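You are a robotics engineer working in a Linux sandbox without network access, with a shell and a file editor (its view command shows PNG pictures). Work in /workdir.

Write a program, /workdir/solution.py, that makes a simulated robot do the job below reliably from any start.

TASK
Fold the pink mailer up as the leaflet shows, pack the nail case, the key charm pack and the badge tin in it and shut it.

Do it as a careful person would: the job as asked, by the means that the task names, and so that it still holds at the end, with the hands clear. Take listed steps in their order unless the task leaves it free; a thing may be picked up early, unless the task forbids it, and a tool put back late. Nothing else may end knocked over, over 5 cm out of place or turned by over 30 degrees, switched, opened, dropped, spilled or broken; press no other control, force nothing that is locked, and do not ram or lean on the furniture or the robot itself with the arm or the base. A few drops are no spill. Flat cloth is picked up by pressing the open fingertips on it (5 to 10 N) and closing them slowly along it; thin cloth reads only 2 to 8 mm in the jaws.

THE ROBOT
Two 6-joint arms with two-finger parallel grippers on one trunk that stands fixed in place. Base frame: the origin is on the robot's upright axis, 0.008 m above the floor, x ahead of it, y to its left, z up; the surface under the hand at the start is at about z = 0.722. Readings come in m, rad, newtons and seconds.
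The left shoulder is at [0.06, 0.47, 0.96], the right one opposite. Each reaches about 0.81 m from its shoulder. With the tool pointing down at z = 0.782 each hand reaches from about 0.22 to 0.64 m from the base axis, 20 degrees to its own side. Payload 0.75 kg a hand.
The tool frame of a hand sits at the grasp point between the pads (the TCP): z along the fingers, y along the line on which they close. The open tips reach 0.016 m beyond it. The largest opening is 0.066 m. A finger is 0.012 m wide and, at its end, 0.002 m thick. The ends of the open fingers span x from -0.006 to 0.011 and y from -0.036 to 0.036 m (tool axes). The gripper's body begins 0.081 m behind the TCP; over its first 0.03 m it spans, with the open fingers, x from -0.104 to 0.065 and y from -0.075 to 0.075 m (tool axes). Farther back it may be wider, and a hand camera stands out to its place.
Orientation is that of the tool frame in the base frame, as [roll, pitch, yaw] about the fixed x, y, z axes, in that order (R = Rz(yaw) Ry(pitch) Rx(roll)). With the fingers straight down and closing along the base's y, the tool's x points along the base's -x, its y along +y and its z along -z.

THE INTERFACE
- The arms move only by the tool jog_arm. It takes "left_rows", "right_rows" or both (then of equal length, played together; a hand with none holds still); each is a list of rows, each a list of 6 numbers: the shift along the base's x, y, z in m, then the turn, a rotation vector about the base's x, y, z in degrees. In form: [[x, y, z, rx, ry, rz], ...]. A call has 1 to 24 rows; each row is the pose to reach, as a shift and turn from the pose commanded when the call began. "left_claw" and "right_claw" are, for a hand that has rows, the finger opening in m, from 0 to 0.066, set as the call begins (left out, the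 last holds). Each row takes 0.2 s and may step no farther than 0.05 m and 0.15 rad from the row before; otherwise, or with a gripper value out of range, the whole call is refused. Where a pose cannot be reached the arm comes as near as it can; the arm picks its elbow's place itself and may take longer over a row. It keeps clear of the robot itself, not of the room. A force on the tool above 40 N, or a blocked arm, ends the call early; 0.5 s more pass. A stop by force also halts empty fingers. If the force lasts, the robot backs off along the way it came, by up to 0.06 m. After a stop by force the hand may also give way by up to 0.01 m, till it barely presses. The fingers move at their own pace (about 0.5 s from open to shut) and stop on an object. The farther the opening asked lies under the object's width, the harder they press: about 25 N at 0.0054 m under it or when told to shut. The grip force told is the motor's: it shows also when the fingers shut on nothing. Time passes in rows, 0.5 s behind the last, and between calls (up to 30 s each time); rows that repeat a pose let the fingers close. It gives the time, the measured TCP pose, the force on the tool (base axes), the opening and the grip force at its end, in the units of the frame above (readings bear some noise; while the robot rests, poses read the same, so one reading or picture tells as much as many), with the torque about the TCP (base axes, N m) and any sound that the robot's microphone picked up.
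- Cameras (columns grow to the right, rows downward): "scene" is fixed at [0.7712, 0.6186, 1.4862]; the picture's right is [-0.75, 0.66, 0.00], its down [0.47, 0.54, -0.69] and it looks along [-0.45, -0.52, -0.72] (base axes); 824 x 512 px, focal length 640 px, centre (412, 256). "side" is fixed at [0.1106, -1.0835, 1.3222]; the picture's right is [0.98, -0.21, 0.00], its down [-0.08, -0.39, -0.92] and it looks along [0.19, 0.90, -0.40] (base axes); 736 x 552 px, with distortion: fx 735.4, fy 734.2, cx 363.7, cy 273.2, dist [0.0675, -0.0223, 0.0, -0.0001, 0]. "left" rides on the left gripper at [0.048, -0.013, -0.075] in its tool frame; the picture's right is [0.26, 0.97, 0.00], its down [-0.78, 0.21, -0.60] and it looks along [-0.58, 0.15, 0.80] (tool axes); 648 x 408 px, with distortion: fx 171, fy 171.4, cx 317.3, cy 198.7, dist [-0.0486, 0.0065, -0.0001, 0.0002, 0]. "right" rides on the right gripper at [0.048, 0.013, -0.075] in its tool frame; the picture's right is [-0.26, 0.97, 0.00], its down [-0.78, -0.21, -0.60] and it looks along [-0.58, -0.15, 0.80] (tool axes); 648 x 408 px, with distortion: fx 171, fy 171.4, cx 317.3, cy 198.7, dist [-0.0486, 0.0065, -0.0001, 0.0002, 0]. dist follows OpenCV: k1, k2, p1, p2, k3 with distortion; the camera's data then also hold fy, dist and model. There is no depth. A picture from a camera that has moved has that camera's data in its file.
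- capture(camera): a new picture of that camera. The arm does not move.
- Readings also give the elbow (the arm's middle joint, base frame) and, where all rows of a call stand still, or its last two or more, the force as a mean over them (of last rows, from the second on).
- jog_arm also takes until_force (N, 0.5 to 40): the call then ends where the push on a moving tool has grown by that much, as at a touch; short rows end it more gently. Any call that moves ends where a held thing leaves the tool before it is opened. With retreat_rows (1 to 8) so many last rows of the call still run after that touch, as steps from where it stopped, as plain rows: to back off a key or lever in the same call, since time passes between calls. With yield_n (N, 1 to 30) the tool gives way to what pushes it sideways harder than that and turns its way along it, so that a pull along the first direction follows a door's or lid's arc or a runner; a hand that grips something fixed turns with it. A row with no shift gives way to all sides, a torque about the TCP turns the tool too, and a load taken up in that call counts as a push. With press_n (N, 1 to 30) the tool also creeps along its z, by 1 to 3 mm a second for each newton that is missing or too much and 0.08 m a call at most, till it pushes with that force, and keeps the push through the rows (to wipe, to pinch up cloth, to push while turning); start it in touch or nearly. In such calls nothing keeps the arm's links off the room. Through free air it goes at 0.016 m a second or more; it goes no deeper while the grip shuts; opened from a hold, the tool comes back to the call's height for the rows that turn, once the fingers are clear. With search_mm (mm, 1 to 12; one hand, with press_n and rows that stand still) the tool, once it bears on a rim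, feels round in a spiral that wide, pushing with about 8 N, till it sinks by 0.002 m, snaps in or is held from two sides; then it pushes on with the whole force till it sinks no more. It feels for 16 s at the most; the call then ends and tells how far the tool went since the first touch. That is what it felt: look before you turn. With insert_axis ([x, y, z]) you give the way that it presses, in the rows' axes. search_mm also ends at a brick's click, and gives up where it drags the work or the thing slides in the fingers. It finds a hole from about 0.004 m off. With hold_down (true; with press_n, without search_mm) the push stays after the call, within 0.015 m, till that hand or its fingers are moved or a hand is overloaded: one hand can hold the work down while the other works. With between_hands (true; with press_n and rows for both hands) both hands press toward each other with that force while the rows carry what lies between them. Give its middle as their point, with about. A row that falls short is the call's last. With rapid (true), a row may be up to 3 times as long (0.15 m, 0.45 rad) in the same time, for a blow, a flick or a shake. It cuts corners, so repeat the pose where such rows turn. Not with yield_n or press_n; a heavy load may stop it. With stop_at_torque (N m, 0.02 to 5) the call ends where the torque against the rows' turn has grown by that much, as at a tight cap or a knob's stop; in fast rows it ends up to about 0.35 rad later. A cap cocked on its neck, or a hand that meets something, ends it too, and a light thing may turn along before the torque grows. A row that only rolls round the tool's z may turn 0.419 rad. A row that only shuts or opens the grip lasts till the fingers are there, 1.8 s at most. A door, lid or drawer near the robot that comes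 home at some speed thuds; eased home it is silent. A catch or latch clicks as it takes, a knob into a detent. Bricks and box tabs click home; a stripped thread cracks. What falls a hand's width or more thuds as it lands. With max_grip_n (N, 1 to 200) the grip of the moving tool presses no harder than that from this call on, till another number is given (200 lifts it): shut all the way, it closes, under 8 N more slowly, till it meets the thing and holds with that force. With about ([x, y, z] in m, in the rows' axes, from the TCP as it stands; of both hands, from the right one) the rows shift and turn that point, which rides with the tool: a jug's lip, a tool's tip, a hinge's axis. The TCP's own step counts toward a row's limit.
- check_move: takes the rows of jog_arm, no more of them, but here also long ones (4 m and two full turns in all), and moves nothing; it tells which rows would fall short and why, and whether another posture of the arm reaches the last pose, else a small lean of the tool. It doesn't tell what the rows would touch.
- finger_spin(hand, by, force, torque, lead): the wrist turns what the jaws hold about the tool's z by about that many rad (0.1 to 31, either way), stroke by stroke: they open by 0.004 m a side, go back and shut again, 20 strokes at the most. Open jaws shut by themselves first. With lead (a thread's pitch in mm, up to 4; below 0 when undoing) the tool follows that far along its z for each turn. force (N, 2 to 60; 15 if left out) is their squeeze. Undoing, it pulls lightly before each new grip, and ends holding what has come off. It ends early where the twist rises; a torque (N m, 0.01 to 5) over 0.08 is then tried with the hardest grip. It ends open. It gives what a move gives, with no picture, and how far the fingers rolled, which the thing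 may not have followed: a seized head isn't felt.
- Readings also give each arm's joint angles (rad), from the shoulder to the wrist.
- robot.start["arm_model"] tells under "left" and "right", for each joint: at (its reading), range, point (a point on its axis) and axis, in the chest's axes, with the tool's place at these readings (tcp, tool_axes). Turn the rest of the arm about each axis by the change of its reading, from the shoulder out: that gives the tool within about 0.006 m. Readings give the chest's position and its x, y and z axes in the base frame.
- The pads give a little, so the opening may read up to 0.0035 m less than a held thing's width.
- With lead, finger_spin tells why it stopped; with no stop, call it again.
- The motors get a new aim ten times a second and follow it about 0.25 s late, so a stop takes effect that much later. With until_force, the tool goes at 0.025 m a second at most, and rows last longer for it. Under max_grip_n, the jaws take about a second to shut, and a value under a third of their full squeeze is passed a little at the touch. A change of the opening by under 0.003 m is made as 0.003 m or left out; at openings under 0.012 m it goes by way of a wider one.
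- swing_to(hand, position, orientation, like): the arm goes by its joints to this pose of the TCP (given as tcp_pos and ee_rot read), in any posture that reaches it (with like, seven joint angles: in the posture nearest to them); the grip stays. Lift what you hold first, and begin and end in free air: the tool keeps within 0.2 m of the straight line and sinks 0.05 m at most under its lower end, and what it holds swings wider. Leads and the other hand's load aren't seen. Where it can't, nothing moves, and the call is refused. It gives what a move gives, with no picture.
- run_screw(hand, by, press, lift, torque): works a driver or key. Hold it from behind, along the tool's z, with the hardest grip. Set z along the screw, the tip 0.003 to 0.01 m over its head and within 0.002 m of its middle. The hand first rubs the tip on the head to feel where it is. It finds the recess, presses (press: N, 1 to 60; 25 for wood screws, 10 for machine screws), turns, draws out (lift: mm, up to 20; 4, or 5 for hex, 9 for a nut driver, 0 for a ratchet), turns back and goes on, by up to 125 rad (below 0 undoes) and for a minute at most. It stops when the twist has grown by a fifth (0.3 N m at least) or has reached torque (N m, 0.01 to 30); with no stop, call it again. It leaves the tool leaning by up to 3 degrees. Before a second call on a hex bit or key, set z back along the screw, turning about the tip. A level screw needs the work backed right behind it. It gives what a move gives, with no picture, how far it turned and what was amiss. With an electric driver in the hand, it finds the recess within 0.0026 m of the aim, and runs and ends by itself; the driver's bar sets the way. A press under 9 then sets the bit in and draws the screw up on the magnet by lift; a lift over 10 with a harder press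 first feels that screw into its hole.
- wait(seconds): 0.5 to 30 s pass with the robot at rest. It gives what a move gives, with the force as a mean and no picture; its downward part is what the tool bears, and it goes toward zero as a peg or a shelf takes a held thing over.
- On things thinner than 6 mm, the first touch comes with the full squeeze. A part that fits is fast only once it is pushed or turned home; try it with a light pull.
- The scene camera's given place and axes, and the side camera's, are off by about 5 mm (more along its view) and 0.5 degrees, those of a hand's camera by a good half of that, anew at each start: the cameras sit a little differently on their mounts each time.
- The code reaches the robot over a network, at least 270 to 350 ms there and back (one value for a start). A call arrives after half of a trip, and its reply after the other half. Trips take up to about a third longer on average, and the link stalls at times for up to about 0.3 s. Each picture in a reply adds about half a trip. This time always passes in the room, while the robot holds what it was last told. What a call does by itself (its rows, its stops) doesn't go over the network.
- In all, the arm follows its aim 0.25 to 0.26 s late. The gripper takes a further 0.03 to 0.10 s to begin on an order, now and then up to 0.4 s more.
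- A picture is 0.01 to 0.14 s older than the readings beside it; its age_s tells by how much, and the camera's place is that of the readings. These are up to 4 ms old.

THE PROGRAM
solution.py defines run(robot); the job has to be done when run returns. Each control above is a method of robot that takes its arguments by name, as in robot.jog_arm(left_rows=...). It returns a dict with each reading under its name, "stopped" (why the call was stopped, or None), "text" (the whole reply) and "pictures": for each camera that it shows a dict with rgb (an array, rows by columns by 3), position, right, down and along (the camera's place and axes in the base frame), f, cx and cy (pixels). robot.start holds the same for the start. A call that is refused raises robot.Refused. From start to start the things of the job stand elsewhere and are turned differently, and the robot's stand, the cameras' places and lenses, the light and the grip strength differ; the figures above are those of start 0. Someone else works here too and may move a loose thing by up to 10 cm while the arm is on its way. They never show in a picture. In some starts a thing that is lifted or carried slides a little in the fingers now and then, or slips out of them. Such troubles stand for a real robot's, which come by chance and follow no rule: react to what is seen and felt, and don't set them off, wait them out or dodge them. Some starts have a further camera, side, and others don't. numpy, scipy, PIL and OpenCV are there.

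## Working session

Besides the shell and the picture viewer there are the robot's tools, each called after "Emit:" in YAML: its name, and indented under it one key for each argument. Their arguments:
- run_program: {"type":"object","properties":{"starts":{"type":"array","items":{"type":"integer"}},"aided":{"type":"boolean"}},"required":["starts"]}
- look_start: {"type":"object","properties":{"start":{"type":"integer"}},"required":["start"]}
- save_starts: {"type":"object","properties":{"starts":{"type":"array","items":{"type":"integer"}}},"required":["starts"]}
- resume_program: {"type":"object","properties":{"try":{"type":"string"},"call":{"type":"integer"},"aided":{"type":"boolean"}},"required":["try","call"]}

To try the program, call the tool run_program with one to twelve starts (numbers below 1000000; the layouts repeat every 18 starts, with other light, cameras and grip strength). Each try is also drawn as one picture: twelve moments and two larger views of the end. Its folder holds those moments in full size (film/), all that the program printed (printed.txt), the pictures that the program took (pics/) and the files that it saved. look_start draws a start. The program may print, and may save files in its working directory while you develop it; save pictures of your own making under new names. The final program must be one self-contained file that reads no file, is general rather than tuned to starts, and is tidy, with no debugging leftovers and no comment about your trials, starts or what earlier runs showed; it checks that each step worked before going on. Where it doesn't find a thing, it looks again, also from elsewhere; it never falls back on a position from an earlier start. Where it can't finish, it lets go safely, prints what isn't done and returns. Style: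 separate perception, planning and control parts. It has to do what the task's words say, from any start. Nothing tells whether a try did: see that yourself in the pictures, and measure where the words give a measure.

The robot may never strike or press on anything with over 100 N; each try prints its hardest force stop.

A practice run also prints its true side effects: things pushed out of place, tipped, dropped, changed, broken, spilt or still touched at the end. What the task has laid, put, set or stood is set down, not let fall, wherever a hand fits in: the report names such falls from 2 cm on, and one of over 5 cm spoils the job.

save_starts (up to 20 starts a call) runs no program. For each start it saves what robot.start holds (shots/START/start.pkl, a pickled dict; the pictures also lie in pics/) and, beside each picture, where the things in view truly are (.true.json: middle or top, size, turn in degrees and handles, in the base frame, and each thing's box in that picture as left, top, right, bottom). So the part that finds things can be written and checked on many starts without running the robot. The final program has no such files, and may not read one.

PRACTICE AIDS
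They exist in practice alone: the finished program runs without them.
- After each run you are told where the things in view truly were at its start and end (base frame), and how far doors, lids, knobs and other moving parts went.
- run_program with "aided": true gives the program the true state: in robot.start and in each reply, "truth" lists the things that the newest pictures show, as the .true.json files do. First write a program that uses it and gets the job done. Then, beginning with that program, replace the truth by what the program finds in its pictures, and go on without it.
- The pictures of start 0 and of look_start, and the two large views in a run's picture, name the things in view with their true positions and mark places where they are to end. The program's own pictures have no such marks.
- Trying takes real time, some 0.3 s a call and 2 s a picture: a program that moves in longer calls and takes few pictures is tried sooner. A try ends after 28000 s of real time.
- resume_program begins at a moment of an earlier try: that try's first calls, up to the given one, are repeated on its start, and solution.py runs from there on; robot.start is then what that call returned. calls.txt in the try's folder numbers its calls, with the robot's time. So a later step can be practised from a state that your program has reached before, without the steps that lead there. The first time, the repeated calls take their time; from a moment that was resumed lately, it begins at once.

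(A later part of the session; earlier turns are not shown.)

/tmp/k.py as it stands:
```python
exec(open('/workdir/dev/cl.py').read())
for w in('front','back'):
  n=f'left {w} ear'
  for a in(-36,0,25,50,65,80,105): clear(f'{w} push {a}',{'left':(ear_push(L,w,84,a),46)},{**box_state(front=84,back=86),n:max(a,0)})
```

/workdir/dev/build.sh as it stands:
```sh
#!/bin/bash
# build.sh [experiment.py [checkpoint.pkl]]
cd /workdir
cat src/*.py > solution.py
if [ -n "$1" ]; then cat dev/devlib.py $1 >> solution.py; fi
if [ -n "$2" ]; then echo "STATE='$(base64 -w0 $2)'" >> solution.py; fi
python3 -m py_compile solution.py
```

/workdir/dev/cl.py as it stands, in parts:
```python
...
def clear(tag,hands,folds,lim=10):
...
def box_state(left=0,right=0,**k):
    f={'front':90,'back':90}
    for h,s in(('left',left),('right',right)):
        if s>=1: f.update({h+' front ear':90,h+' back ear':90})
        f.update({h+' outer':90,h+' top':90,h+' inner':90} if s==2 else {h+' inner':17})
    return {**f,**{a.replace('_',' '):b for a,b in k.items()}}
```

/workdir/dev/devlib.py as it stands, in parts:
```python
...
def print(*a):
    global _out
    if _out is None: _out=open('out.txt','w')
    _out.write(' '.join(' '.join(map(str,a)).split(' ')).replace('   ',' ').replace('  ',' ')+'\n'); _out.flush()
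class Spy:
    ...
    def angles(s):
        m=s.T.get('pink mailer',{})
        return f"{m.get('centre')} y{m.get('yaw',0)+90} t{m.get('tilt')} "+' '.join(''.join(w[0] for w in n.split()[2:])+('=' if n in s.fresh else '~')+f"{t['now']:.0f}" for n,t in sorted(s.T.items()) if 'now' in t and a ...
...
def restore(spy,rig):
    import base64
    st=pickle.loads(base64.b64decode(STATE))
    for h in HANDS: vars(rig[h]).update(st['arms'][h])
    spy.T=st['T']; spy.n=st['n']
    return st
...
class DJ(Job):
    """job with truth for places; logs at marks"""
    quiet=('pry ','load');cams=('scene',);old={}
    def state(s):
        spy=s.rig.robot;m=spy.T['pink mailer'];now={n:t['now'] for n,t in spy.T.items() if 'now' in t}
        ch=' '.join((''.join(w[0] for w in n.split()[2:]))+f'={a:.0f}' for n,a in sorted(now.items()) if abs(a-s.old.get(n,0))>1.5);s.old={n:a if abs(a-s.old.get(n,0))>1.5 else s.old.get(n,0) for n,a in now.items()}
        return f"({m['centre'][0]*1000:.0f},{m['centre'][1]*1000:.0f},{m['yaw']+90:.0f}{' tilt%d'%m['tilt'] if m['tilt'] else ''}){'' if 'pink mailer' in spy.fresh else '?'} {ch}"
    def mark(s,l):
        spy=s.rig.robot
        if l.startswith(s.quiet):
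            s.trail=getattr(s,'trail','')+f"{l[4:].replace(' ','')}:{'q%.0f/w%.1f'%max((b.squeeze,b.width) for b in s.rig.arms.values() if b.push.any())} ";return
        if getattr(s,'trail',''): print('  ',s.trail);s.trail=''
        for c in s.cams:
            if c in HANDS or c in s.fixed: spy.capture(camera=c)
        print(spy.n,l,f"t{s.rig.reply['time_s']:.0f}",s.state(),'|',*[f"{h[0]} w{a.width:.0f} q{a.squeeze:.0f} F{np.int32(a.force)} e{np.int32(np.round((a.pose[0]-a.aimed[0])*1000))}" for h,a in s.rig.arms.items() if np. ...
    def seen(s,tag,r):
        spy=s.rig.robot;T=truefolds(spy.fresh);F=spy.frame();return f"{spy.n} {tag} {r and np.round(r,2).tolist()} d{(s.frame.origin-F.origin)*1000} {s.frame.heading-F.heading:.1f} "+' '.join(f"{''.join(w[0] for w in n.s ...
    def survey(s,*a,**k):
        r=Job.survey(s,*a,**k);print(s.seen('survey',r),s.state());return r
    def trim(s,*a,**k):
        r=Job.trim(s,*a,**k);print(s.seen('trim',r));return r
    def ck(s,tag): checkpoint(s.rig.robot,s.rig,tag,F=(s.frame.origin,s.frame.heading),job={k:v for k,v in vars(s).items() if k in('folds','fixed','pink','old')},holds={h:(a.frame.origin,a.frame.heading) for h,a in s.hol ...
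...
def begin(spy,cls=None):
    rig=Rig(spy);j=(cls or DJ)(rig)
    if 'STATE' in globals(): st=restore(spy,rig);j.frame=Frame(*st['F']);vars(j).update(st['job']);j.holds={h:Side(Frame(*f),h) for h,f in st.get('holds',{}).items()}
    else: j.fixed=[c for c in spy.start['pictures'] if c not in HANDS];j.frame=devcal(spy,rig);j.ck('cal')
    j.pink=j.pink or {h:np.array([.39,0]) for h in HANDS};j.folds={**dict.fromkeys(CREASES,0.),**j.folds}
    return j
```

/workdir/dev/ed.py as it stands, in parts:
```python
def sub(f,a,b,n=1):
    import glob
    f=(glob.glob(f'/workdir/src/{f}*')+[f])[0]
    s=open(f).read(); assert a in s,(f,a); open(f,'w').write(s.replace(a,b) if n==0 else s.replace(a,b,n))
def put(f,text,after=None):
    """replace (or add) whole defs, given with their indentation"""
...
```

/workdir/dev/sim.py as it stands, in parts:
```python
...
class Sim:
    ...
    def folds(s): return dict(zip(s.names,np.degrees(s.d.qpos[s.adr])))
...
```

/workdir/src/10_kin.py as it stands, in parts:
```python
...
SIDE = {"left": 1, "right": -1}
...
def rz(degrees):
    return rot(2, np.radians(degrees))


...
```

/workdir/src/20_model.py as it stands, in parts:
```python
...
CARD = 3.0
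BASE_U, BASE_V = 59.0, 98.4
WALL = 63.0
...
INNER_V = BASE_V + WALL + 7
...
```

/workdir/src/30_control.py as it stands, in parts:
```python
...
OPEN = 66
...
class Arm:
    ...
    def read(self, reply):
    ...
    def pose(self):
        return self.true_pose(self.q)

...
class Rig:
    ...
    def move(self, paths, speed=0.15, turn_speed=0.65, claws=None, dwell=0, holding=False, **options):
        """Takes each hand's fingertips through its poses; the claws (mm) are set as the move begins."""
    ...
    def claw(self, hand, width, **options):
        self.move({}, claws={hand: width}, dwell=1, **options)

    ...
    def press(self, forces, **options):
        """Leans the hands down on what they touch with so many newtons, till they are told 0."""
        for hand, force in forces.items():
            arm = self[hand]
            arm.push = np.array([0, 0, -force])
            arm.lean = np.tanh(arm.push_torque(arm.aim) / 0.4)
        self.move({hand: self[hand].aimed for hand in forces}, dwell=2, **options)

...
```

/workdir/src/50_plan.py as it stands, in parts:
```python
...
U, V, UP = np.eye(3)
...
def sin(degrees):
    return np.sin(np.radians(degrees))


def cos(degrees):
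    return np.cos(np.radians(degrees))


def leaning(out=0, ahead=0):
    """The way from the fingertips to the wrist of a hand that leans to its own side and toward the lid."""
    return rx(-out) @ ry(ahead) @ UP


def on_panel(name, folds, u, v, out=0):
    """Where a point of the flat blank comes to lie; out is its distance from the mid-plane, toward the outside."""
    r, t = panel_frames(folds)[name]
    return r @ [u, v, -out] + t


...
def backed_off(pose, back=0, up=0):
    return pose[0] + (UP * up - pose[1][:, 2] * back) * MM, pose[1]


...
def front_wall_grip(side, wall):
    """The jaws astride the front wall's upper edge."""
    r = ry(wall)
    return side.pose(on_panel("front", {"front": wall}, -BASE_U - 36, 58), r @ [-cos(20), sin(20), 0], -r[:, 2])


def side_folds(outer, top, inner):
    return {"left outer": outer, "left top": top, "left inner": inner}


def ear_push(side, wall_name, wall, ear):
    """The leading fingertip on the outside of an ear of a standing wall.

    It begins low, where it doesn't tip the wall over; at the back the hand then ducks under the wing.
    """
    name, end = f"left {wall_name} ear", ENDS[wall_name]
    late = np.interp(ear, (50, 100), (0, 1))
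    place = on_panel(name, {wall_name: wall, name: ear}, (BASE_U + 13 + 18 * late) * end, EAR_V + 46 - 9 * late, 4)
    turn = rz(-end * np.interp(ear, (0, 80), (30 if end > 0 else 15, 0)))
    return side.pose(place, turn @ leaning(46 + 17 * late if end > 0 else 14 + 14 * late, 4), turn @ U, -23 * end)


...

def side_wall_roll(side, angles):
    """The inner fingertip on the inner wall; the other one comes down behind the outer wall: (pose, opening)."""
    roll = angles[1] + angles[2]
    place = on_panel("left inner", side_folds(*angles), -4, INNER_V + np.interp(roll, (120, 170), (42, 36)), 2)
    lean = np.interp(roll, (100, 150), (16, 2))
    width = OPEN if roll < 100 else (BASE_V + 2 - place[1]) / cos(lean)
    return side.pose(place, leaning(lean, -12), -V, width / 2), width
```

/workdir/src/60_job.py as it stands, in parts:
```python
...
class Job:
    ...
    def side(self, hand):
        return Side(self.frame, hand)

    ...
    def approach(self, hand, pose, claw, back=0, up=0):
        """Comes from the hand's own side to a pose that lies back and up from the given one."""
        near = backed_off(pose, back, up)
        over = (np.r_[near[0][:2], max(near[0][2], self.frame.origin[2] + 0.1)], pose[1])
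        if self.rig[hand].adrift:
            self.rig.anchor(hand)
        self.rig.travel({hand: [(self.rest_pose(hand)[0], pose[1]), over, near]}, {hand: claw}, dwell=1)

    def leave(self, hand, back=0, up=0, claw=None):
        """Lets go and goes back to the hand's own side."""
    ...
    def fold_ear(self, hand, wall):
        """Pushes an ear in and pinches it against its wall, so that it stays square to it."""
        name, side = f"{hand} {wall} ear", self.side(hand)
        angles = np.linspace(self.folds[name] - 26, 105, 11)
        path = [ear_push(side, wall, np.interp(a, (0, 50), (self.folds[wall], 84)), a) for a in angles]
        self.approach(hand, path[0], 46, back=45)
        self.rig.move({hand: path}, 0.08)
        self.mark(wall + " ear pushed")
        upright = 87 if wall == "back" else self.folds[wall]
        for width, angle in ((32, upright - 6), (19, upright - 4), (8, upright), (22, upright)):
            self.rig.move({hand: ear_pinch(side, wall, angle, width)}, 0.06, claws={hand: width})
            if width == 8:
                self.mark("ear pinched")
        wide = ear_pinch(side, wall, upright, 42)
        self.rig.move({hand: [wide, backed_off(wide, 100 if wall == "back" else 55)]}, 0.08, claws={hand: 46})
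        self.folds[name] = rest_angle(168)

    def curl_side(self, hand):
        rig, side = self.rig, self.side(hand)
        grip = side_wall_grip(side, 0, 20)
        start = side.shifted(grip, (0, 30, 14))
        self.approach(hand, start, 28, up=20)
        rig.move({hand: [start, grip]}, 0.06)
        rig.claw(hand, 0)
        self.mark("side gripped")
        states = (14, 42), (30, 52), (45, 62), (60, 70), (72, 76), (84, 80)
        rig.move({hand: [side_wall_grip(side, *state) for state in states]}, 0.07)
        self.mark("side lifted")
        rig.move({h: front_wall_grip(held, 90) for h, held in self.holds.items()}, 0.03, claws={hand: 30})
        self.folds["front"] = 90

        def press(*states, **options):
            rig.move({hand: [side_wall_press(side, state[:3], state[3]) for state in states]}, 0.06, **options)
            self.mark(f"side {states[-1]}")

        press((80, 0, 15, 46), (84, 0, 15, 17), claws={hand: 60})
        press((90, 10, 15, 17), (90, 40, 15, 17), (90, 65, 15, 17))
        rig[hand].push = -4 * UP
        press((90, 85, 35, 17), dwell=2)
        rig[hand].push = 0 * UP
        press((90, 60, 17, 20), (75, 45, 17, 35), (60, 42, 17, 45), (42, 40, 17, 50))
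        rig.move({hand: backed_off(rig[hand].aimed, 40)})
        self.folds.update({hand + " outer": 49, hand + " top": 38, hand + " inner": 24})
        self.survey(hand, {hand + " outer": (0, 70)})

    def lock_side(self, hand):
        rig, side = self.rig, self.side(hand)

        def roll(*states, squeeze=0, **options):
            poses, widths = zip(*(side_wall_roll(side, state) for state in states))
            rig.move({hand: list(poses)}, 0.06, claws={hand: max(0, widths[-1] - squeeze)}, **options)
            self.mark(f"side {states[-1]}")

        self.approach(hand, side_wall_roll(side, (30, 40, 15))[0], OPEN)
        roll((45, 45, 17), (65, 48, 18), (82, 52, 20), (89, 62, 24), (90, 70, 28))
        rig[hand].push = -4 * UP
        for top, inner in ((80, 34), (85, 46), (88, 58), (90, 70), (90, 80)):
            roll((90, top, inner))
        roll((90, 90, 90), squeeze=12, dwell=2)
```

```bash
cd /workdir && cat > /tmp/p.py <<'E'
exec(open('dev/ed.py').read())
sub('50','''    turn = rz(-end * np.interp(ear, (0, 80), (30 if end > 0 else 15, 0)))
    return side.pose(place, turn @ leaning(46 + 17 * late if end > 0 else 14 + 14 * late, 4), turn @ U, -23 * end)''','''    turn = rz(np.interp(ear, (0, 80), (-18 * (end > 0), 0)))
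    return side.pose(place, turn @ leaning(48 + (15 if end > 0 else -18) * late, 4), turn @ U, -23 * end)''')
sub('60','np.linspace(self.folds[name] - 26, 105, 11)','np.linspace(min(self.folds[name], -6) - 22, 105, 11)')
sub('dev/devlib.py',"vars(rig[h]).update(st['arms'][h])","vars(rig[h]).update({'adrift':False,**st['arms'][h]})")
E
python3 /tmp/p.py; sed -i 's/-36/-28/' /tmp/k.py; python3 /tmp/k.py
cat > dev/e13.py <<'E'
def main(spy):
    j=begin(spy)
    for w in('front','back'): j.fold_ear('right',w)
    j.survey('right',{'back':(55,90)}); j.ck('ears')
    j.curl_side('right'); j.ck('curl')
    j.lock_side('right'); j.ck('lock')
    j.leave('right',up=60,claw=30);j.folds.update({'right '+n:90 for n in('outer','top','inner')});j.survey('right');j.mark('end');j.ck('end')
E
dev/build.sh dev/e13.py runs/032_start8/ck_held.pkl
```

```text
front push -28 lq[ 127 -102  41 153] Lf0/table:8 Lf0/Lfront ear:1 Lf1/table:10
front push 0 lq[124 -96 42 149] Lf0/table:10 Lf0/Lfront ear:-6 Lf0/Louter:7
front push 25 lq[120 -92 42 144] Lf0/Lfront ear:-6 Lf0/Louter:9
front push 50 lq[115 -88 42 140] Lf0/Lfront ear:-2
front push 65 lq[112 -79 37 126] Lf0/Lfront ear:-2
front push 80 lq[109 -67 34 111] Lf0/Lfront ear:-2 Lf1/front:10 Lf1/Lfront ear:9
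front push 105 lq[103 -48 34 89] Lf0/Lfront ear:-2 Lf1/front:5 Lf1/Lfront ear:6
back push -28 lq[ 55 -51 72 111] Lf0/table:6 Lf1/table:8
back push 0 lq[ 65 -52 68 115] Lf0/table:8 Lf1/table:10 Lf1/Lback ear:-5 Lf1/Louter:8
back push 25 lq[ 77 -58 60 118] Lf0/table:10 Lf1/Lback ear:-2 Lf1/Louter:9
back push 50 lq[ 86 -64 53 120] Lf1/Lback ear:-1
back push 65 lq[ 90 -73 53 125] Lcam/Linner:8 Lf1/Lback ear:-1
back push 80 lq[ 92 -82 52 130] Lf0/back:8 Lf0/Lback ear:8 Lf1/Lback ear:-0
back push 105 lq[ 90 -87 56 134] Lcam/Linner:9 Lf0/back:8 Lf1/Lback ear:-0
```

Emit:
resume_program:
  try: "032_start8"
  call: 155
  aided: true

```text
start 8: the program ran to its end; ended at 450 s after 61 calls; force stops 0; side effects: order box front is still touched; picture: runs/033_start8/film.png
truly, at the start (base frame, m): pink mailer middle [0.322, 0.01, 0.737], turned -88.0 degrees; nail case middle [0.356, -0.318, 0.744], turned 114.0 degrees; pink mailer inside top [0.326, 0.01, 0.739], turned -88.0 degrees; key charm pack middle [0.466, -0.349, 0.745], turned 92.0 degrees; badge tin middle [0.431, 0.263, 0.745], turned 9.0 degrees; pink mailer right inner wall middle [0.33, -0.189, 0.737], turned to 0.0 degrees (shut 90.0, open 0.0); pink mailer right wall top middle [0.328, -0.155, 0.737], turned to 0.0 degrees (shut 90.0, open 0.0); pink mailer right outer wall middle [0.327, -0.12, 0.737], turned to -0.0 degrees (shut 90.0, open 0.0); pink mailer front wall middle [0.232, 0.006, 0.737], turned to -0.0 degrees (shut 90.0, open 0.0); pink mailer right front ear middle [0.238, -0.115, 0.737], turned to -0.0 degrees (shut 90.0, open 0.0); pink mailer left front ear middle [0.228, 0.127, 0.737], turned to -0.0 degrees (shut 90.0, open 0.0); pink mailer left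 outer wall middle [0.316, 0.14, 0.737], turned to -0.0 degrees (shut 90.0, open 0.0); pink mailer right back ear middle [0.416, -0.108, 0.737], turned to 0.0 degrees (shut 90.0, open 0.0); pink mailer left wall top middle [0.315, 0.175, 0.737], turned to 0.0 degrees (shut 90.0, open 0.0); pink mailer back wall middle [0.412, 0.014, 0.737], turned to -0.0 degrees (shut 90.0, open 0.0); pink mailer left back ear middle [0.406, 0.135, 0.737], turned to 0.0 degrees (shut 90.0, open 0.0)
truly, at the end (base frame, m): pink mailer middle [0.418, 0.002, 0.737], turned -91.0 degrees; nail case middle [0.356, -0.318, 0.744], turned 114.0 degrees; pink mailer inside top [0.422, 0.001, 0.739], turned -91.0 degrees; key charm pack middle [0.466, -0.349, 0.745], turned 92.0 degrees; badge tin middle [0.434, 0.268, 0.745], turned 11.0 degrees; pink mailer left front ear middle [0.36, 0.124, 0.767], turned to -3.6 degrees (shut 90.0, open 0.0); pink mailer front wall middle [0.359, 0.003, 0.769], turned to 90.1 degrees (shut 90.0, open 0.0); pink mailer left outer wall middle [0.421, 0.132, 0.737], turned to 0.0 degrees (shut 90.0, open 0.0); pink mailer left wall top middle [0.422, 0.166, 0.737], turned to -0.0 degrees (shut 90.0, open 0.0); pink mailer left back ear middle [0.485, 0.121, 0.767], turned to -7.5 degrees (shut 90.0, open 0.0); pink mailer back wall middle [0.479, 0.0, 0.769], turned to 85.7 degrees (shut 90.0, open 0.0); pink mailer left inner wall middle [0.423, 0.199, 0.746], turned to 16.4 degrees (shut 90.0, open 0.0); pink mailer left lid wing middle [0.489, 0.11, 0.858], turned to 0.1 degrees (shut 90.0, open 0.0); pink mailer lid middle [0.486, 0.0, 0.857], turned to -0.2 degrees (shut 90.0, open 0.0); pink mailer right front ear middle [0.383, -0.093, 0.767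], turned to 89.2 degrees (shut 90.0, open 0.0); pink mailer right lid wing middle [0.483, -0.11, 0.858], turned to 0.0 degrees (shut 90.0, open 0.0)
truly, parts that move: pink mailer right inner wall turns from 90 (shut) to 0 (open) degrees: 0 at the start, 0 to 86.8 on the way, 79.9 at the end; pink mailer right wall top turns from 90 (shut) to 0 (open) degrees: 0 at the start, -3.6 to 98 on the way, 79.7 at the end; pink mailer right outer wall turns from 90 (shut) to 0 (open) degrees: -0 at the start, -3.9 to 90.6 on the way, 88.5 at the end; pink mailer front wall turns from 90 (shut) to 0 (open) degrees: -0 at the start, -0 to 144 on the way, 90.1 at the end; pink mailer right front ear turns from 90 (shut) to 0 (open) degrees: -0 at the start, -15 to 172 on the way, 89.2 at the end; pink mailer left front ear turns from 90 (shut) to 0 (open) degrees: -0 at the start, -14.9 to 1 on the way, -3.6 at the end; pink mailer left outer wall turns from 90 (shut) to 0 (open) degrees: -0 at the start, -0.1 to 1 on the way, 0 at the end; pink mailer right back ear turns from 90 (shut) to 0 (open) degrees: 0 at the start, -29.1 to 164.6 on the way, 89.5 at the end
```

```bash
cd /workdir && dev/o 200
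```

```text
== runs/033_start8
158 front ear pushed t349 (420,1,-1) rfe=105 | l w2 q33 F[ 6 -8 10] e[ 0 -1 0] r w46 q0 F[-9 -9 3] e[ 0 -2 -4]
NOTE 161 ['stopped in row 1 (right hand): the held thing left the tool; the commanded pose is now the measured one']
163 ear pinched t356 (417,2,-1) bw=81 fw=83 rfe=167 | l w2 q33 F[ 2 -5 13] e[1 0 0] r w7 q26 F[ 4 7 -7] e[-1 0 -2]
169 back ear pushed t370 (419,4,0) rbe=96 rfe=99 | l w2 q34 F[ 1 -2 15] e[-1 0 0] r w46 q1 F[-12 -7 8] e[ 1 -2 0]
173 ear pinched t375 (418,3,0) bw=86 rbe=165 | l w2 q33 F[ 1 -2 15] e[-1 1 0] r w8 q0 F[-15 -7 7] e[ 1 -2 1]
177 survey [240.0, 0.87] d[-5.3 -5.2 0.2] -1.5 lbe:-0/-8 rfe:88/99 (418,3,0) rbe=90
CHECKPOINT ears call 177
181 side gripped t392 (418,3,-1) fw=82 riw=22 | l w2 q33 F[ 1 -2 14] e[-1 1 -1] r w7 q33 F[-7 -4 7] e[ 1 -1 1]
183 side lifted t397 (418,3,-1) riw=4 row=80 rwt=-4 | l w2 q33 F[ 0 -1 15] e[-1 1 -1] r w2 q33 F[-12 -15 2] e[ 1 -2 2]
186 side (84, 0, 15, 17) t401 (418,3,-1) fw=90 riw=25 rwt=6 | l w2 q32 F[-9 9 12] e[-1 1 0] r w60 q0 F[1 0 7] e[1 0 2]
188 side (90, 65, 15, 17) t403 (418,3,-1) rbe=95 riw=40 row=91 rwt=34 | l w2 q33 F[-8 10 11] e[-1 1 0] r w60 q1 F[ -7 -16 7] e[ 2 -1 5]
190 side (90, 85, 35, 17) t406 (418,3,-1) rbe=90 row=85 rwt=82 | l w2 q34 F[-9 9 12] e[-1 1 0] r w60 q0 F[3 5 8] e[1 0 1]
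192 side (42, 40, 17, 50) t409 (418,3,-1) riw=19 row=47 rwt=43 | l w2 q33 F[-9 9 12] e[-1 1 0] r w60 q0 F[ 7 15 -4] e[1 1 0]
195 survey [266.0, 0.74] d[-8.5 -5.7 0.2] -1.1 lbe:-0/-8 rfe:88/98 (418,3,-1) 
CHECKPOINT curl call 195
198 side (90, 70, 28) t425 (418,3,-1) riw=28 row=90 rwt=69 | l w2 q33 F[-8 8 12] e[-1 1 0] r w66 q0 F[ -9 -11 4] e[1 0 1]
200 side (90, 80, 34) t427 (418,3,-1) riw=36 row=87 rwt=86 | l w2 q33 F[-8 8 12] e[-1 1 0] r w49 q0 F[ -9 -12 4] e[ 0 -3 -4]
202 side (90, 85, 46) t430 (418,3,-1) rfe=92 riw=44 rwt=92 | l w2 q33 F[-9 9 12] e[-1 1 0] r w41 q0 F[ -9 -12 5] e[-1 -2 -3]
204 side (90, 88, 58) t432 (418,3,-1) rfe=90 riw=50 row=89 rwt=98 | l w2 q33 F[-9 8 11] e[-1 1 0] r w32 q1 F[ -8 -12 5] e[-2 -1 -1]
206 side (90, 90, 70) t434 (418,3,-1) riw=65 rwt=96 | l w2 q33 F[-8 8 12] e[-1 1 0] r w23 q0 F[3 5 4] e[-2 0 -1]
208 side (90, 90, 80) t436 (418,2,-1) riw=73 rwt=91 | l w2 q34 F[-7 6 11] e[-1 0 0] r w20 q16 F[11 19 -5] e[-2 2 0]
210 side (90, 90, 90) t438 (418,2,-1) riw=85 rwt=82 | l w2 q33 F[-7 7 11] e[-1 0 0] r w17 q27 F[ 9 17 0] e[-3 4 1]
CHECKPOINT lock call 210
215 survey [193.0, 0.92] d[-9.5 -4.4 0.2] -1.8 lbe:-0/-8 (418,2,-1) riw=80 rwt=80
216 end t449 (418,2,-1) | l w2 q33 F[-7 7 11] e[-1 0 0]
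CHECKPOINT end call 216
```

```bash
cd /workdir && cat > /tmp/p.py <<'E'
exec(open('dev/ed.py').read())
put('50','''
def side_wall_roll(side, angles):
    """The inner fingertip on the inner wall; the other one comes down behind the outer wall: (pose, opening)."""
    roll = angles[1] + angles[2]
    place = on_panel("left inner", side_folds(*angles), -23, INNER_V + np.interp(roll, (60, 100), (46, 51)), 2)
    lean = np.interp(roll, (100, 155), (16, -5))
    width = min(OPEN, (BASE_V + 2 - place[1]) / cos(lean)) if roll > 100 else OPEN
    return side.pose(place, leaning(lean, -5), -V, width / 2), width
''')
put('60','''
    def lock_side(self, hand):
        rig, side = self.rig, self.side(hand)

        def roll(*states, squeeze=0, **options):
            poses, widths = zip(*(side_wall_roll(side, state) for state in states))
            rig.move({hand: list(poses)}, 0.06, claws={hand: widths[-1] - squeeze}, **options)
            self.mark(f"side {states[-1]}")

        self.approach(hand, side_wall_roll(side, (30, 40, 15))[0], OPEN)
        roll((45, 45, 17), (65, 48, 18), (82, 52, 20), (89, 60, 26), (90, 65, 33))
        for top, inner in ((70, 48), (72, 64), (72, 79), (70, 93)):
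            roll((90, top, inner))
        roll((90, 68, 112), squeeze=12, dwell=5)
        rig.claw(hand, 0, max_grip_n=9)
        rig.press({hand: 22})
        self.mark("dragged down")
        rig.press({hand: 0}, claws={hand: 34}, max_grip_n=200)
        self.mark("released")
        ridge = side.pose((-12, BASE_V - 5, WALL + CARD), leaning(0, -5), -V)
        rig.move({hand: backed_off(ridge, up=14)})
        rig.claw(hand, 0)
        rig.move({hand: ridge}, 0.03)
        rig.press({hand: 15})
        self.mark("ridge pressed")
''')
sub('60','''        rig[hand].push = -4 * UP
        press((90, 85, 35, 17), dwell=2)
        rig[hand].push = 0 * UP
''','''        press((90, 85, 32, 17))
''')
sub('dev/devlib.py',"quiet=('pry ','load');cams=('scene',)","quiet=('pry ','load');skip=();cams=('scene',)")
sub('dev/devlib.py',"        if l.startswith(s.quiet):","        if l.startswith(s.skip): return\n        if l.startswith(s.quiet):")
E
python3 /tmp/p.py
cat > /tmp/k.py <<'E'
exec(open('/workdir/dev/cl.py').read())
H={'right':(front_wall_grip(R,90),30)}
for s in((30,40,15),(82,52,20),(90,65,33),(90,70,48),(90,72,64),(90,72,79),(90,68,112)): clear(f'roll{s}',{'left':side_wall_roll(L,s),**H},{**box_state(1),**side_folds(*s)})
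E
python3 /tmp/k.py; sed -i 's/j=begin(spy)/j=begin(spy);j.skip=("front ear","back ear","ear p","side g","side l","side (84","side (90, 65, 15")/' dev/e13.py; dev/build.sh dev/e13.py runs/032_start8/ck_held.pkl
```

```text
roll(30, 40, 15) lq[113 -18 33 159] rq[ 97 23 34 120] Lf0/Linner:-5
roll(82, 52, 20) lq[ 96 -11 39 142] rq[ 97 23 34 120] Lf0/Linner:-0
roll(90, 65, 33) lq[ 93 -11 36 141] rq[ 97 23 34 120] Lf0/Linner:0 Lf1/Lfront ear:8 Lf1/Louter:5
roll(90, 70, 48) lq[ 88 -2 43 132] rq[ 97 23 34 120] Lf0/Linner:0 Lf1/Lfront ear:4 Lf1/Louter:1 Lf1/Ltop:8
roll(90, 72, 64) lq[ 83  3 49 126] rq[ 97 23 34 120] Lf0/Linner:0 Lf1/Lfront ear:4 Lf1/Louter:1 Lf1/Ltop:6
roll(90, 72, 79) lq[ 78  7 56 123] rq[ 97 23 34 120] Lf0/front:8 Lf0/Linner:0 Lf1/Lfront ear:4 Lf1/Louter:1 Lf1/Ltop:2 Lf1/Linner:8
roll(90, 68, 112) lq[ 80  8 55 122] rq[ 97 23 34 120] Lf0/front:4 Lf0/Lfront ear:4 Lf0/Louter:7 Lf0/Ltop:9 Lf0/Linner:1 Lroot0/front:9 Lf1/front:8 Lf1/Lfront ear:4 Lf1/Louter:0 Lf1/Linner:7 Lroot1/Ltop:10
```

Emit:
resume_program:
  try: "032_start8"
  call: 155
  aided: true

```text
start 8: the program ran to its end; ended at 460 s after 64 calls; force stops 0; side effects: order box front is still touched; picture: runs/034_start8/film.png
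truly, at the start (base frame, m): pink mailer middle [0.322, 0.01, 0.737], turned -88.0 degrees; nail case middle [0.356, -0.318, 0.744], turned 114.0 degrees; pink mailer inside top [0.326, 0.01, 0.739], turned -88.0 degrees; key charm pack middle [0.466, -0.349, 0.745], turned 92.0 degrees; badge tin middle [0.431, 0.263, 0.745], turned 9.0 degrees; pink mailer right inner wall middle [0.33, -0.189, 0.737], turned to 0.0 degrees (shut 90.0, open 0.0); pink mailer right wall top middle [0.328, -0.155, 0.737], turned to 0.0 degrees (shut 90.0, open 0.0); pink mailer right outer wall middle [0.327, -0.12, 0.737], turned to -0.0 degrees (shut 90.0, open 0.0); pink mailer front wall middle [0.232, 0.006, 0.737], turned to -0.0 degrees (shut 90.0, open 0.0); pink mailer right front ear middle [0.238, -0.115, 0.737], turned to -0.0 degrees (shut 90.0, open 0.0); pink mailer left front ear middle [0.228, 0.127, 0.737], turned to -0.0 degrees (shut 90.0, open 0.0); pink mailer left outer wall middle [0.316, 0.14, 0.737], turned to -0.0 degrees (shut 90.0, open 0.0); pink mailer right back ear middle [0.416, -0.108, 0.737], turned to 0.0 degrees (shut 90.0, open 0.0); pink mailer left wall top middle [0.315, 0.175, 0.737], turned to 0.0 degrees (shut 90.0, open 0.0); pink mailer back wall middle [0.412, 0.014, 0.737], turned to -0.0 degrees (shut 90.0, open 0.0); pink mailer left back ear middle [0.406, 0.135, 0.737], turned to 0.0 degrees (shut 90.0, open 0.0)
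truly, at the end (base frame, m): pink mailer middle [0.414, -0.006, 0.737], turned -93.0 degrees; nail case middle [0.356, -0.318, 0.744], turned 114.0 degrees; pink mailer inside top [0.418, -0.006, 0.739], turned -93.0 degrees; key charm pack middle [0.466, -0.349, 0.745], turned 92.0 degrees; badge tin middle [0.434, 0.268, 0.745], turned 11.0 degrees; pink mailer left front ear middle [0.359, 0.118, 0.767], turned to -3.6 degrees (shut 90.0, open 0.0); pink mailer front wall middle [0.354, -0.003, 0.769], turned to 89.5 degrees (shut 90.0, open 0.0); pink mailer left outer wall middle [0.42, 0.124, 0.737], turned to 0.1 degrees (shut 90.0, open 0.0); pink mailer left wall top middle [0.422, 0.159, 0.737], turned to -0.0 degrees (shut 90.0, open 0.0); pink mailer left back ear middle [0.483, 0.112, 0.767], turned to -7.5 degrees (shut 90.0, open 0.0); pink mailer back wall middle [0.474, -0.009, 0.769], turned to 88.1 degrees (shut 90.0, open 0.0); pink mailer left lid wing middle [0.482, 0.102, 0.858], turned to 0.1 degrees (shut 90.0, open 0.0); pink mailer left inner wall middle [0.423, 0.192, 0.746], turned to 16.4 degrees (shut 90.0, open 0.0); pink mailer lid middle [0.477, -0.009, 0.858], turned to -0.4 degrees (shut 90.0, open 0.0); pink mailer right lid wing middle [0.471, -0.119, 0.858], turned to 0.0 degrees (shut 90.0, open 0.0); pink mailer right inner wall middle [0.409, -0.097, 0.77], turned to 92.6 degrees (shut 90.0, open 0.0)
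truly, parts that move: pink mailer right inner wall turns from 90 (shut) to 0 (open) degrees: 0 at the start, 0 to 110.8 on the way, 92.6 at the end; pink mailer right wall top turns from 90 (shut) to 0 (open) degrees: 0 at the start, -2.9 to 98.1 on the way, 86.7 at the end; pink mailer right outer wall turns from 90 (shut) to 0 (open) degrees: -0 at the start, -0 to 90.7 on the way, 89.5 at the end; pink mailer front wall turns from 90 (shut) to 0 (open) degrees: -0 at the start, -0 to 90.3 on the way, 89.5 at the end; pink mailer right front ear turns from 90 (shut) to 0 (open) degrees: -0 at the start, -3.7 to 172 on the way, 89.5 at the end; pink mailer left front ear turns from 90 (shut) to 0 (open) degrees: -0 at the start, -3.7 to -0 on the way, -3.6 at the end; pink mailer left outer wall turns from 90 (shut) to 0 (open) degrees: -0 at the start, -0 to 0.1 on the way, 0.1 at the end; pink mailer right back ear turns from 90 (shut) to 0 (open) degrees: 0 at the start, -14.2 to 167.4 on the way, 89.5 at the end
```

```bash
cd /workdir && dev/o 200
```

```text
== runs/034_start8
NOTE 160 ['stopped in row 1 (right hand): the held thing left the tool; the commanded pose is now the measured one']
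NOTE 161 ['stopped in row 3 (right hand): the held thing left the tool; the commanded pose is now the measured one']
174 survey [244.0, 0.89] d[-5.6 -5. 0.2] -0.6 lbe:-0/-8 rfe:88/101 (418,2,-1) bw=86 rbe=87 rfe=101
CHECKPOINT ears call 174
183 side (90, 85, 32, 17) t402 (419,3,0) fw=90 rbe=96 riw=38 row=91 rwt=65 | l w2 q34 F[-9 10 13] e[-1 0 0] r w60 q0 F[1 2 8] e[2 1 8]
185 side (42, 40, 17, 50) t406 (419,3,0) rbe=87 riw=19 row=48 rwt=32 | l w2 q33 F[-9 10 14] e[-1 0 0] r w60 q0 F[ 8 14 -5] e[1 0 1]
188 survey [196.0, 0.89] d[-8.7 -3.6 0.2] -1.8 lbe:-0/-8 rfe:88/101 ri:24/19 (419,3,0) 
CHECKPOINT curl call 188
191 side (90, 65, 33) t421 (419,2,0) rbe=90 riw=33 row=90 rwt=61 | l w2 q33 F[-9 8 13] e[-1 0 0] r w66 q0 F[ -8 -12 4] e[0 0 3]
193 side (90, 70, 48) t424 (419,3,0) rbe=96 riw=37 rwt=75 | l w2 q33 F[-9 9 13] e[0 0 0] r w55 q0 F[ -9 -16 4] e[2 0 4]
195 side (90, 72, 64) t426 (420,3,0) rfe=99 rwt=92 | l w2 q33 F[-8 9 14] e[0 0 0] r w44 q1 F[-10 -15 5] e[3 0 4]
197 side (90, 72, 79) t427 (420,4,0) rbe=94 rfe=96 riw=50 rwt=96 | l w2 q33 F[-8 9 15] e[0 1 0] r w35 q2 F[ -9 -16 7] e[4 1 6]
NOTE 198 ['stopped in row 1 (right hand): the held thing left the tool; the commanded pose is now the measured one']
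200 side (90, 70, 93) t431 (422,5,0) rfe=94 riw=61 rwt=98 | l w2 q32 F[-2 4 15] e[ 1 1 -1] r w26 q4 F[ -6 -12 8] e[4 1 4]
202 side (90, 68, 112) t434 (422,5,0) rbe=90 rfe=90 riw=111 rwt=69 | l w2 q33 F[-2 4 15] e[ 2 1 -1] r w9 q33 F[ 8 12 1] e[4 1 8]
NOTE 204 ['heard: click, click']
205 dragged down t438 (420,2,-1) riw=100 rwt=81 | l w2 q33 F[-2 3 13] e[ 1 0 -1] r w10 q8 F[ 6 9 19] e[-2 -1 -3]
207 released t440 (418,0,-3) | l w2 q33 F[-1 3 13] e[ 0 0 -1] r w34 q0 F[-3 -7 -2] e[ -2 -6 -10]
212 ridge pressed t446 (418,-1,-3) riw=94 rwt=86 | l w2 q33 F[-1 2 13] e[ 0 -1 -1] r w0 q26 F[ 7 13 15] e[-3 1 -5]
CHECKPOINT lock call 212
218 survey [211.0, 0.91] d[-8. -8.3 0.2] -1.0 lbe:-0/-8 (414,-6,-3) bw=88
219 end t458 (414,-6,-3) | l w2 q34 F[-4 -1 10] e[-4 -6 -1]
CHECKPOINT end call 219
```

```bash
cd /workdir
cat > /tmp/k.py <<'E'
import json,glob,numpy as np
for s in range(18):
    T={}
    for f in glob.glob(f'/workdir/shots/{s}/pics/*.true.json'):
        d=json.load(open(f));d=d if isinstance(d,list) else d.get('things',d)
        for t in d:T[t['name']]=t
    m=T['pink mailer'];h=np.radians(m['yaw']+90);R=np.array([[np.cos(h),np.sin(h)],[-np.sin(h),np.cos(h)]])
    o=f"{s} ({m['centre'][0]*1e3:.0f},{m['centre'][1]*1e3:.0f},{m['yaw']+90:.0f})"
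    for n in('nail case','key charm pack','badge tin'):
        if n in T:
            c=np.array(T[n]['centre'][:2]);l=R@(c-m['centre'][:2])*1e3;r=min(np.hypot(c[0]-.06,abs(c[1])-.47),9)
            o+=f" | {n[0]} ({c[0]*1e3:.0f},{c[1]*1e3:.0f},{T[n]['yaw']:.0f}) loc({l[0]:.0f},{l[1]:.0f}) r{r*1e3:.0f}"
    print(o)
print(T['nail case'],T['key charm pack'],set(T)-{n for n in T if n.startswith('pink')})
E
python3 /tmp/k.py
```

```text
0 (271,40,27) | n (503,-114,-155) loc(137,-243) r568 | k (490,-238,40) loc(69,-347) r489 | b (250,390,-46) loc(140,321) r206
1 (370,96,-17) | n (473,-242,-39) loc(197,-293) r472 | k (332,-329,-167) loc(88,-418) r306 | b (557,338,174) loc(108,286) r514
2 (249,-120,-15) | n (293,-513,59) loc(144,-368) r237 | k (445,-376,25) loc(256,-197) r396 | b (252,169,153) loc(-72,280) r357
3 (429,0,11) | n (432,-332,-39) loc(-60,-326) r397 | k (616,-343,-143) loc(118,-372) r570 | b (400,413,-73) loc(50,411) r345
4 (324,-76,-16) | n (558,-390,48) loc(311,-237) r504 | k (463,-508,174) loc(253,-377) r405 | b (437,218,78) loc(28,314) r453
5 (304,-131,1) | n (506,-362,-59) loc(198,-234) r459 | k (491,-496,-3) loc(181,-368) r432 | b (348,300,143) loc(52,430) r334
6 (290,16,10) | n (225,-367,-12) loc(-131,-366) r195 | k (538,-194,133) loc(208,-250) r552 | b (325,452,-134) loc(110,423) r266
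7 (271,-224,-5) | n (564,-458,-72) loc(312,-208) r504 | k (394,-465,-107) loc(144,-229) r334 | b (390,253,-84) loc(77,486) r395
8 (322,10,2) | n (356,-318,114) loc(23,-329) r333 | k (466,-349,92) loc(131,-364) r424 | b (431,263,9) loc(118,249) r425
9 (353,40,-39) | n (293,-339,48) loc(192,-332) r267 | k (583,-270,23) loc(374,-96) r560 | b (382,378,92) loc(-190,281) r335
10 (393,-59,66) | n (477,-506,122) loc(-374,-259) r419 | k (422,-281,130) loc(-191,-117) r408 | b (318,264,129) loc(265,200) r330
11 (329,-38,-2) | n (423,-422,-85) loc(107,-380) r366 | k (515,-440,-65) loc(200,-395) r456 | b (293,294,176) loc(-48,331) r292
12 (333,34,18) | n (549,-139,53) loc(152,-231) r590 | k (295,-417,-121) loc(-176,-417) r241 | b (397,340,124) loc(155,271) r361
13 (331,-68,-27) | n (297,-449,121) loc(143,-355) r238 | k (423,-359,98) loc(214,-218) r380 | b (342,228,27) loc(-125,269) r372
14 (346,-45,77) | n (399,-251,-29) loc(-189,-98) r404 | k (304,-315,-142) loc(-273,-20) r289 | b (372,321,-134) loc(362,57) r346
15 (375,-93,-35) | n (401,-353,131) loc(170,-198) r361 | k (426,-466,29) loc(256,-276) r366 | b (381,190,117) loc(-157,235) r426
16 (391,-30,63) | n (416,-273,-177) loc(-205,-133) r407 | k (337,-367,0) loc(-325,-105) r296 | b (333,456,32) loc(407,272) r273
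17 (440,213,81) | n (418,-116,-161) loc(-328,-30) r503 | k (448,-317,21) loc(-522,-91) r417 | b (260,428,-37) loc(184,211) r204
{'name': 'nail case', 'centre': [0.418, -0.116, 0.741], 'size': [0.082, 0.044, 0.017], 'yaw': -161.0, 'tilt': 0, 'foot_top_z': [0.732, 0.749], 'box': [98, 54, 150, 106]} {'name': 'key charm pack', 'centre': [0.448, -0.317, 0.741], 'size': [0.048, 0.07, 0.018], 'yaw': 21.0, 'tilt': 0, 'foot_top_z': [0.732, 0.75], 'box': [-10, 47, 61, 84]} {'key charm pack', 'badge tin', 'nail case'}
```

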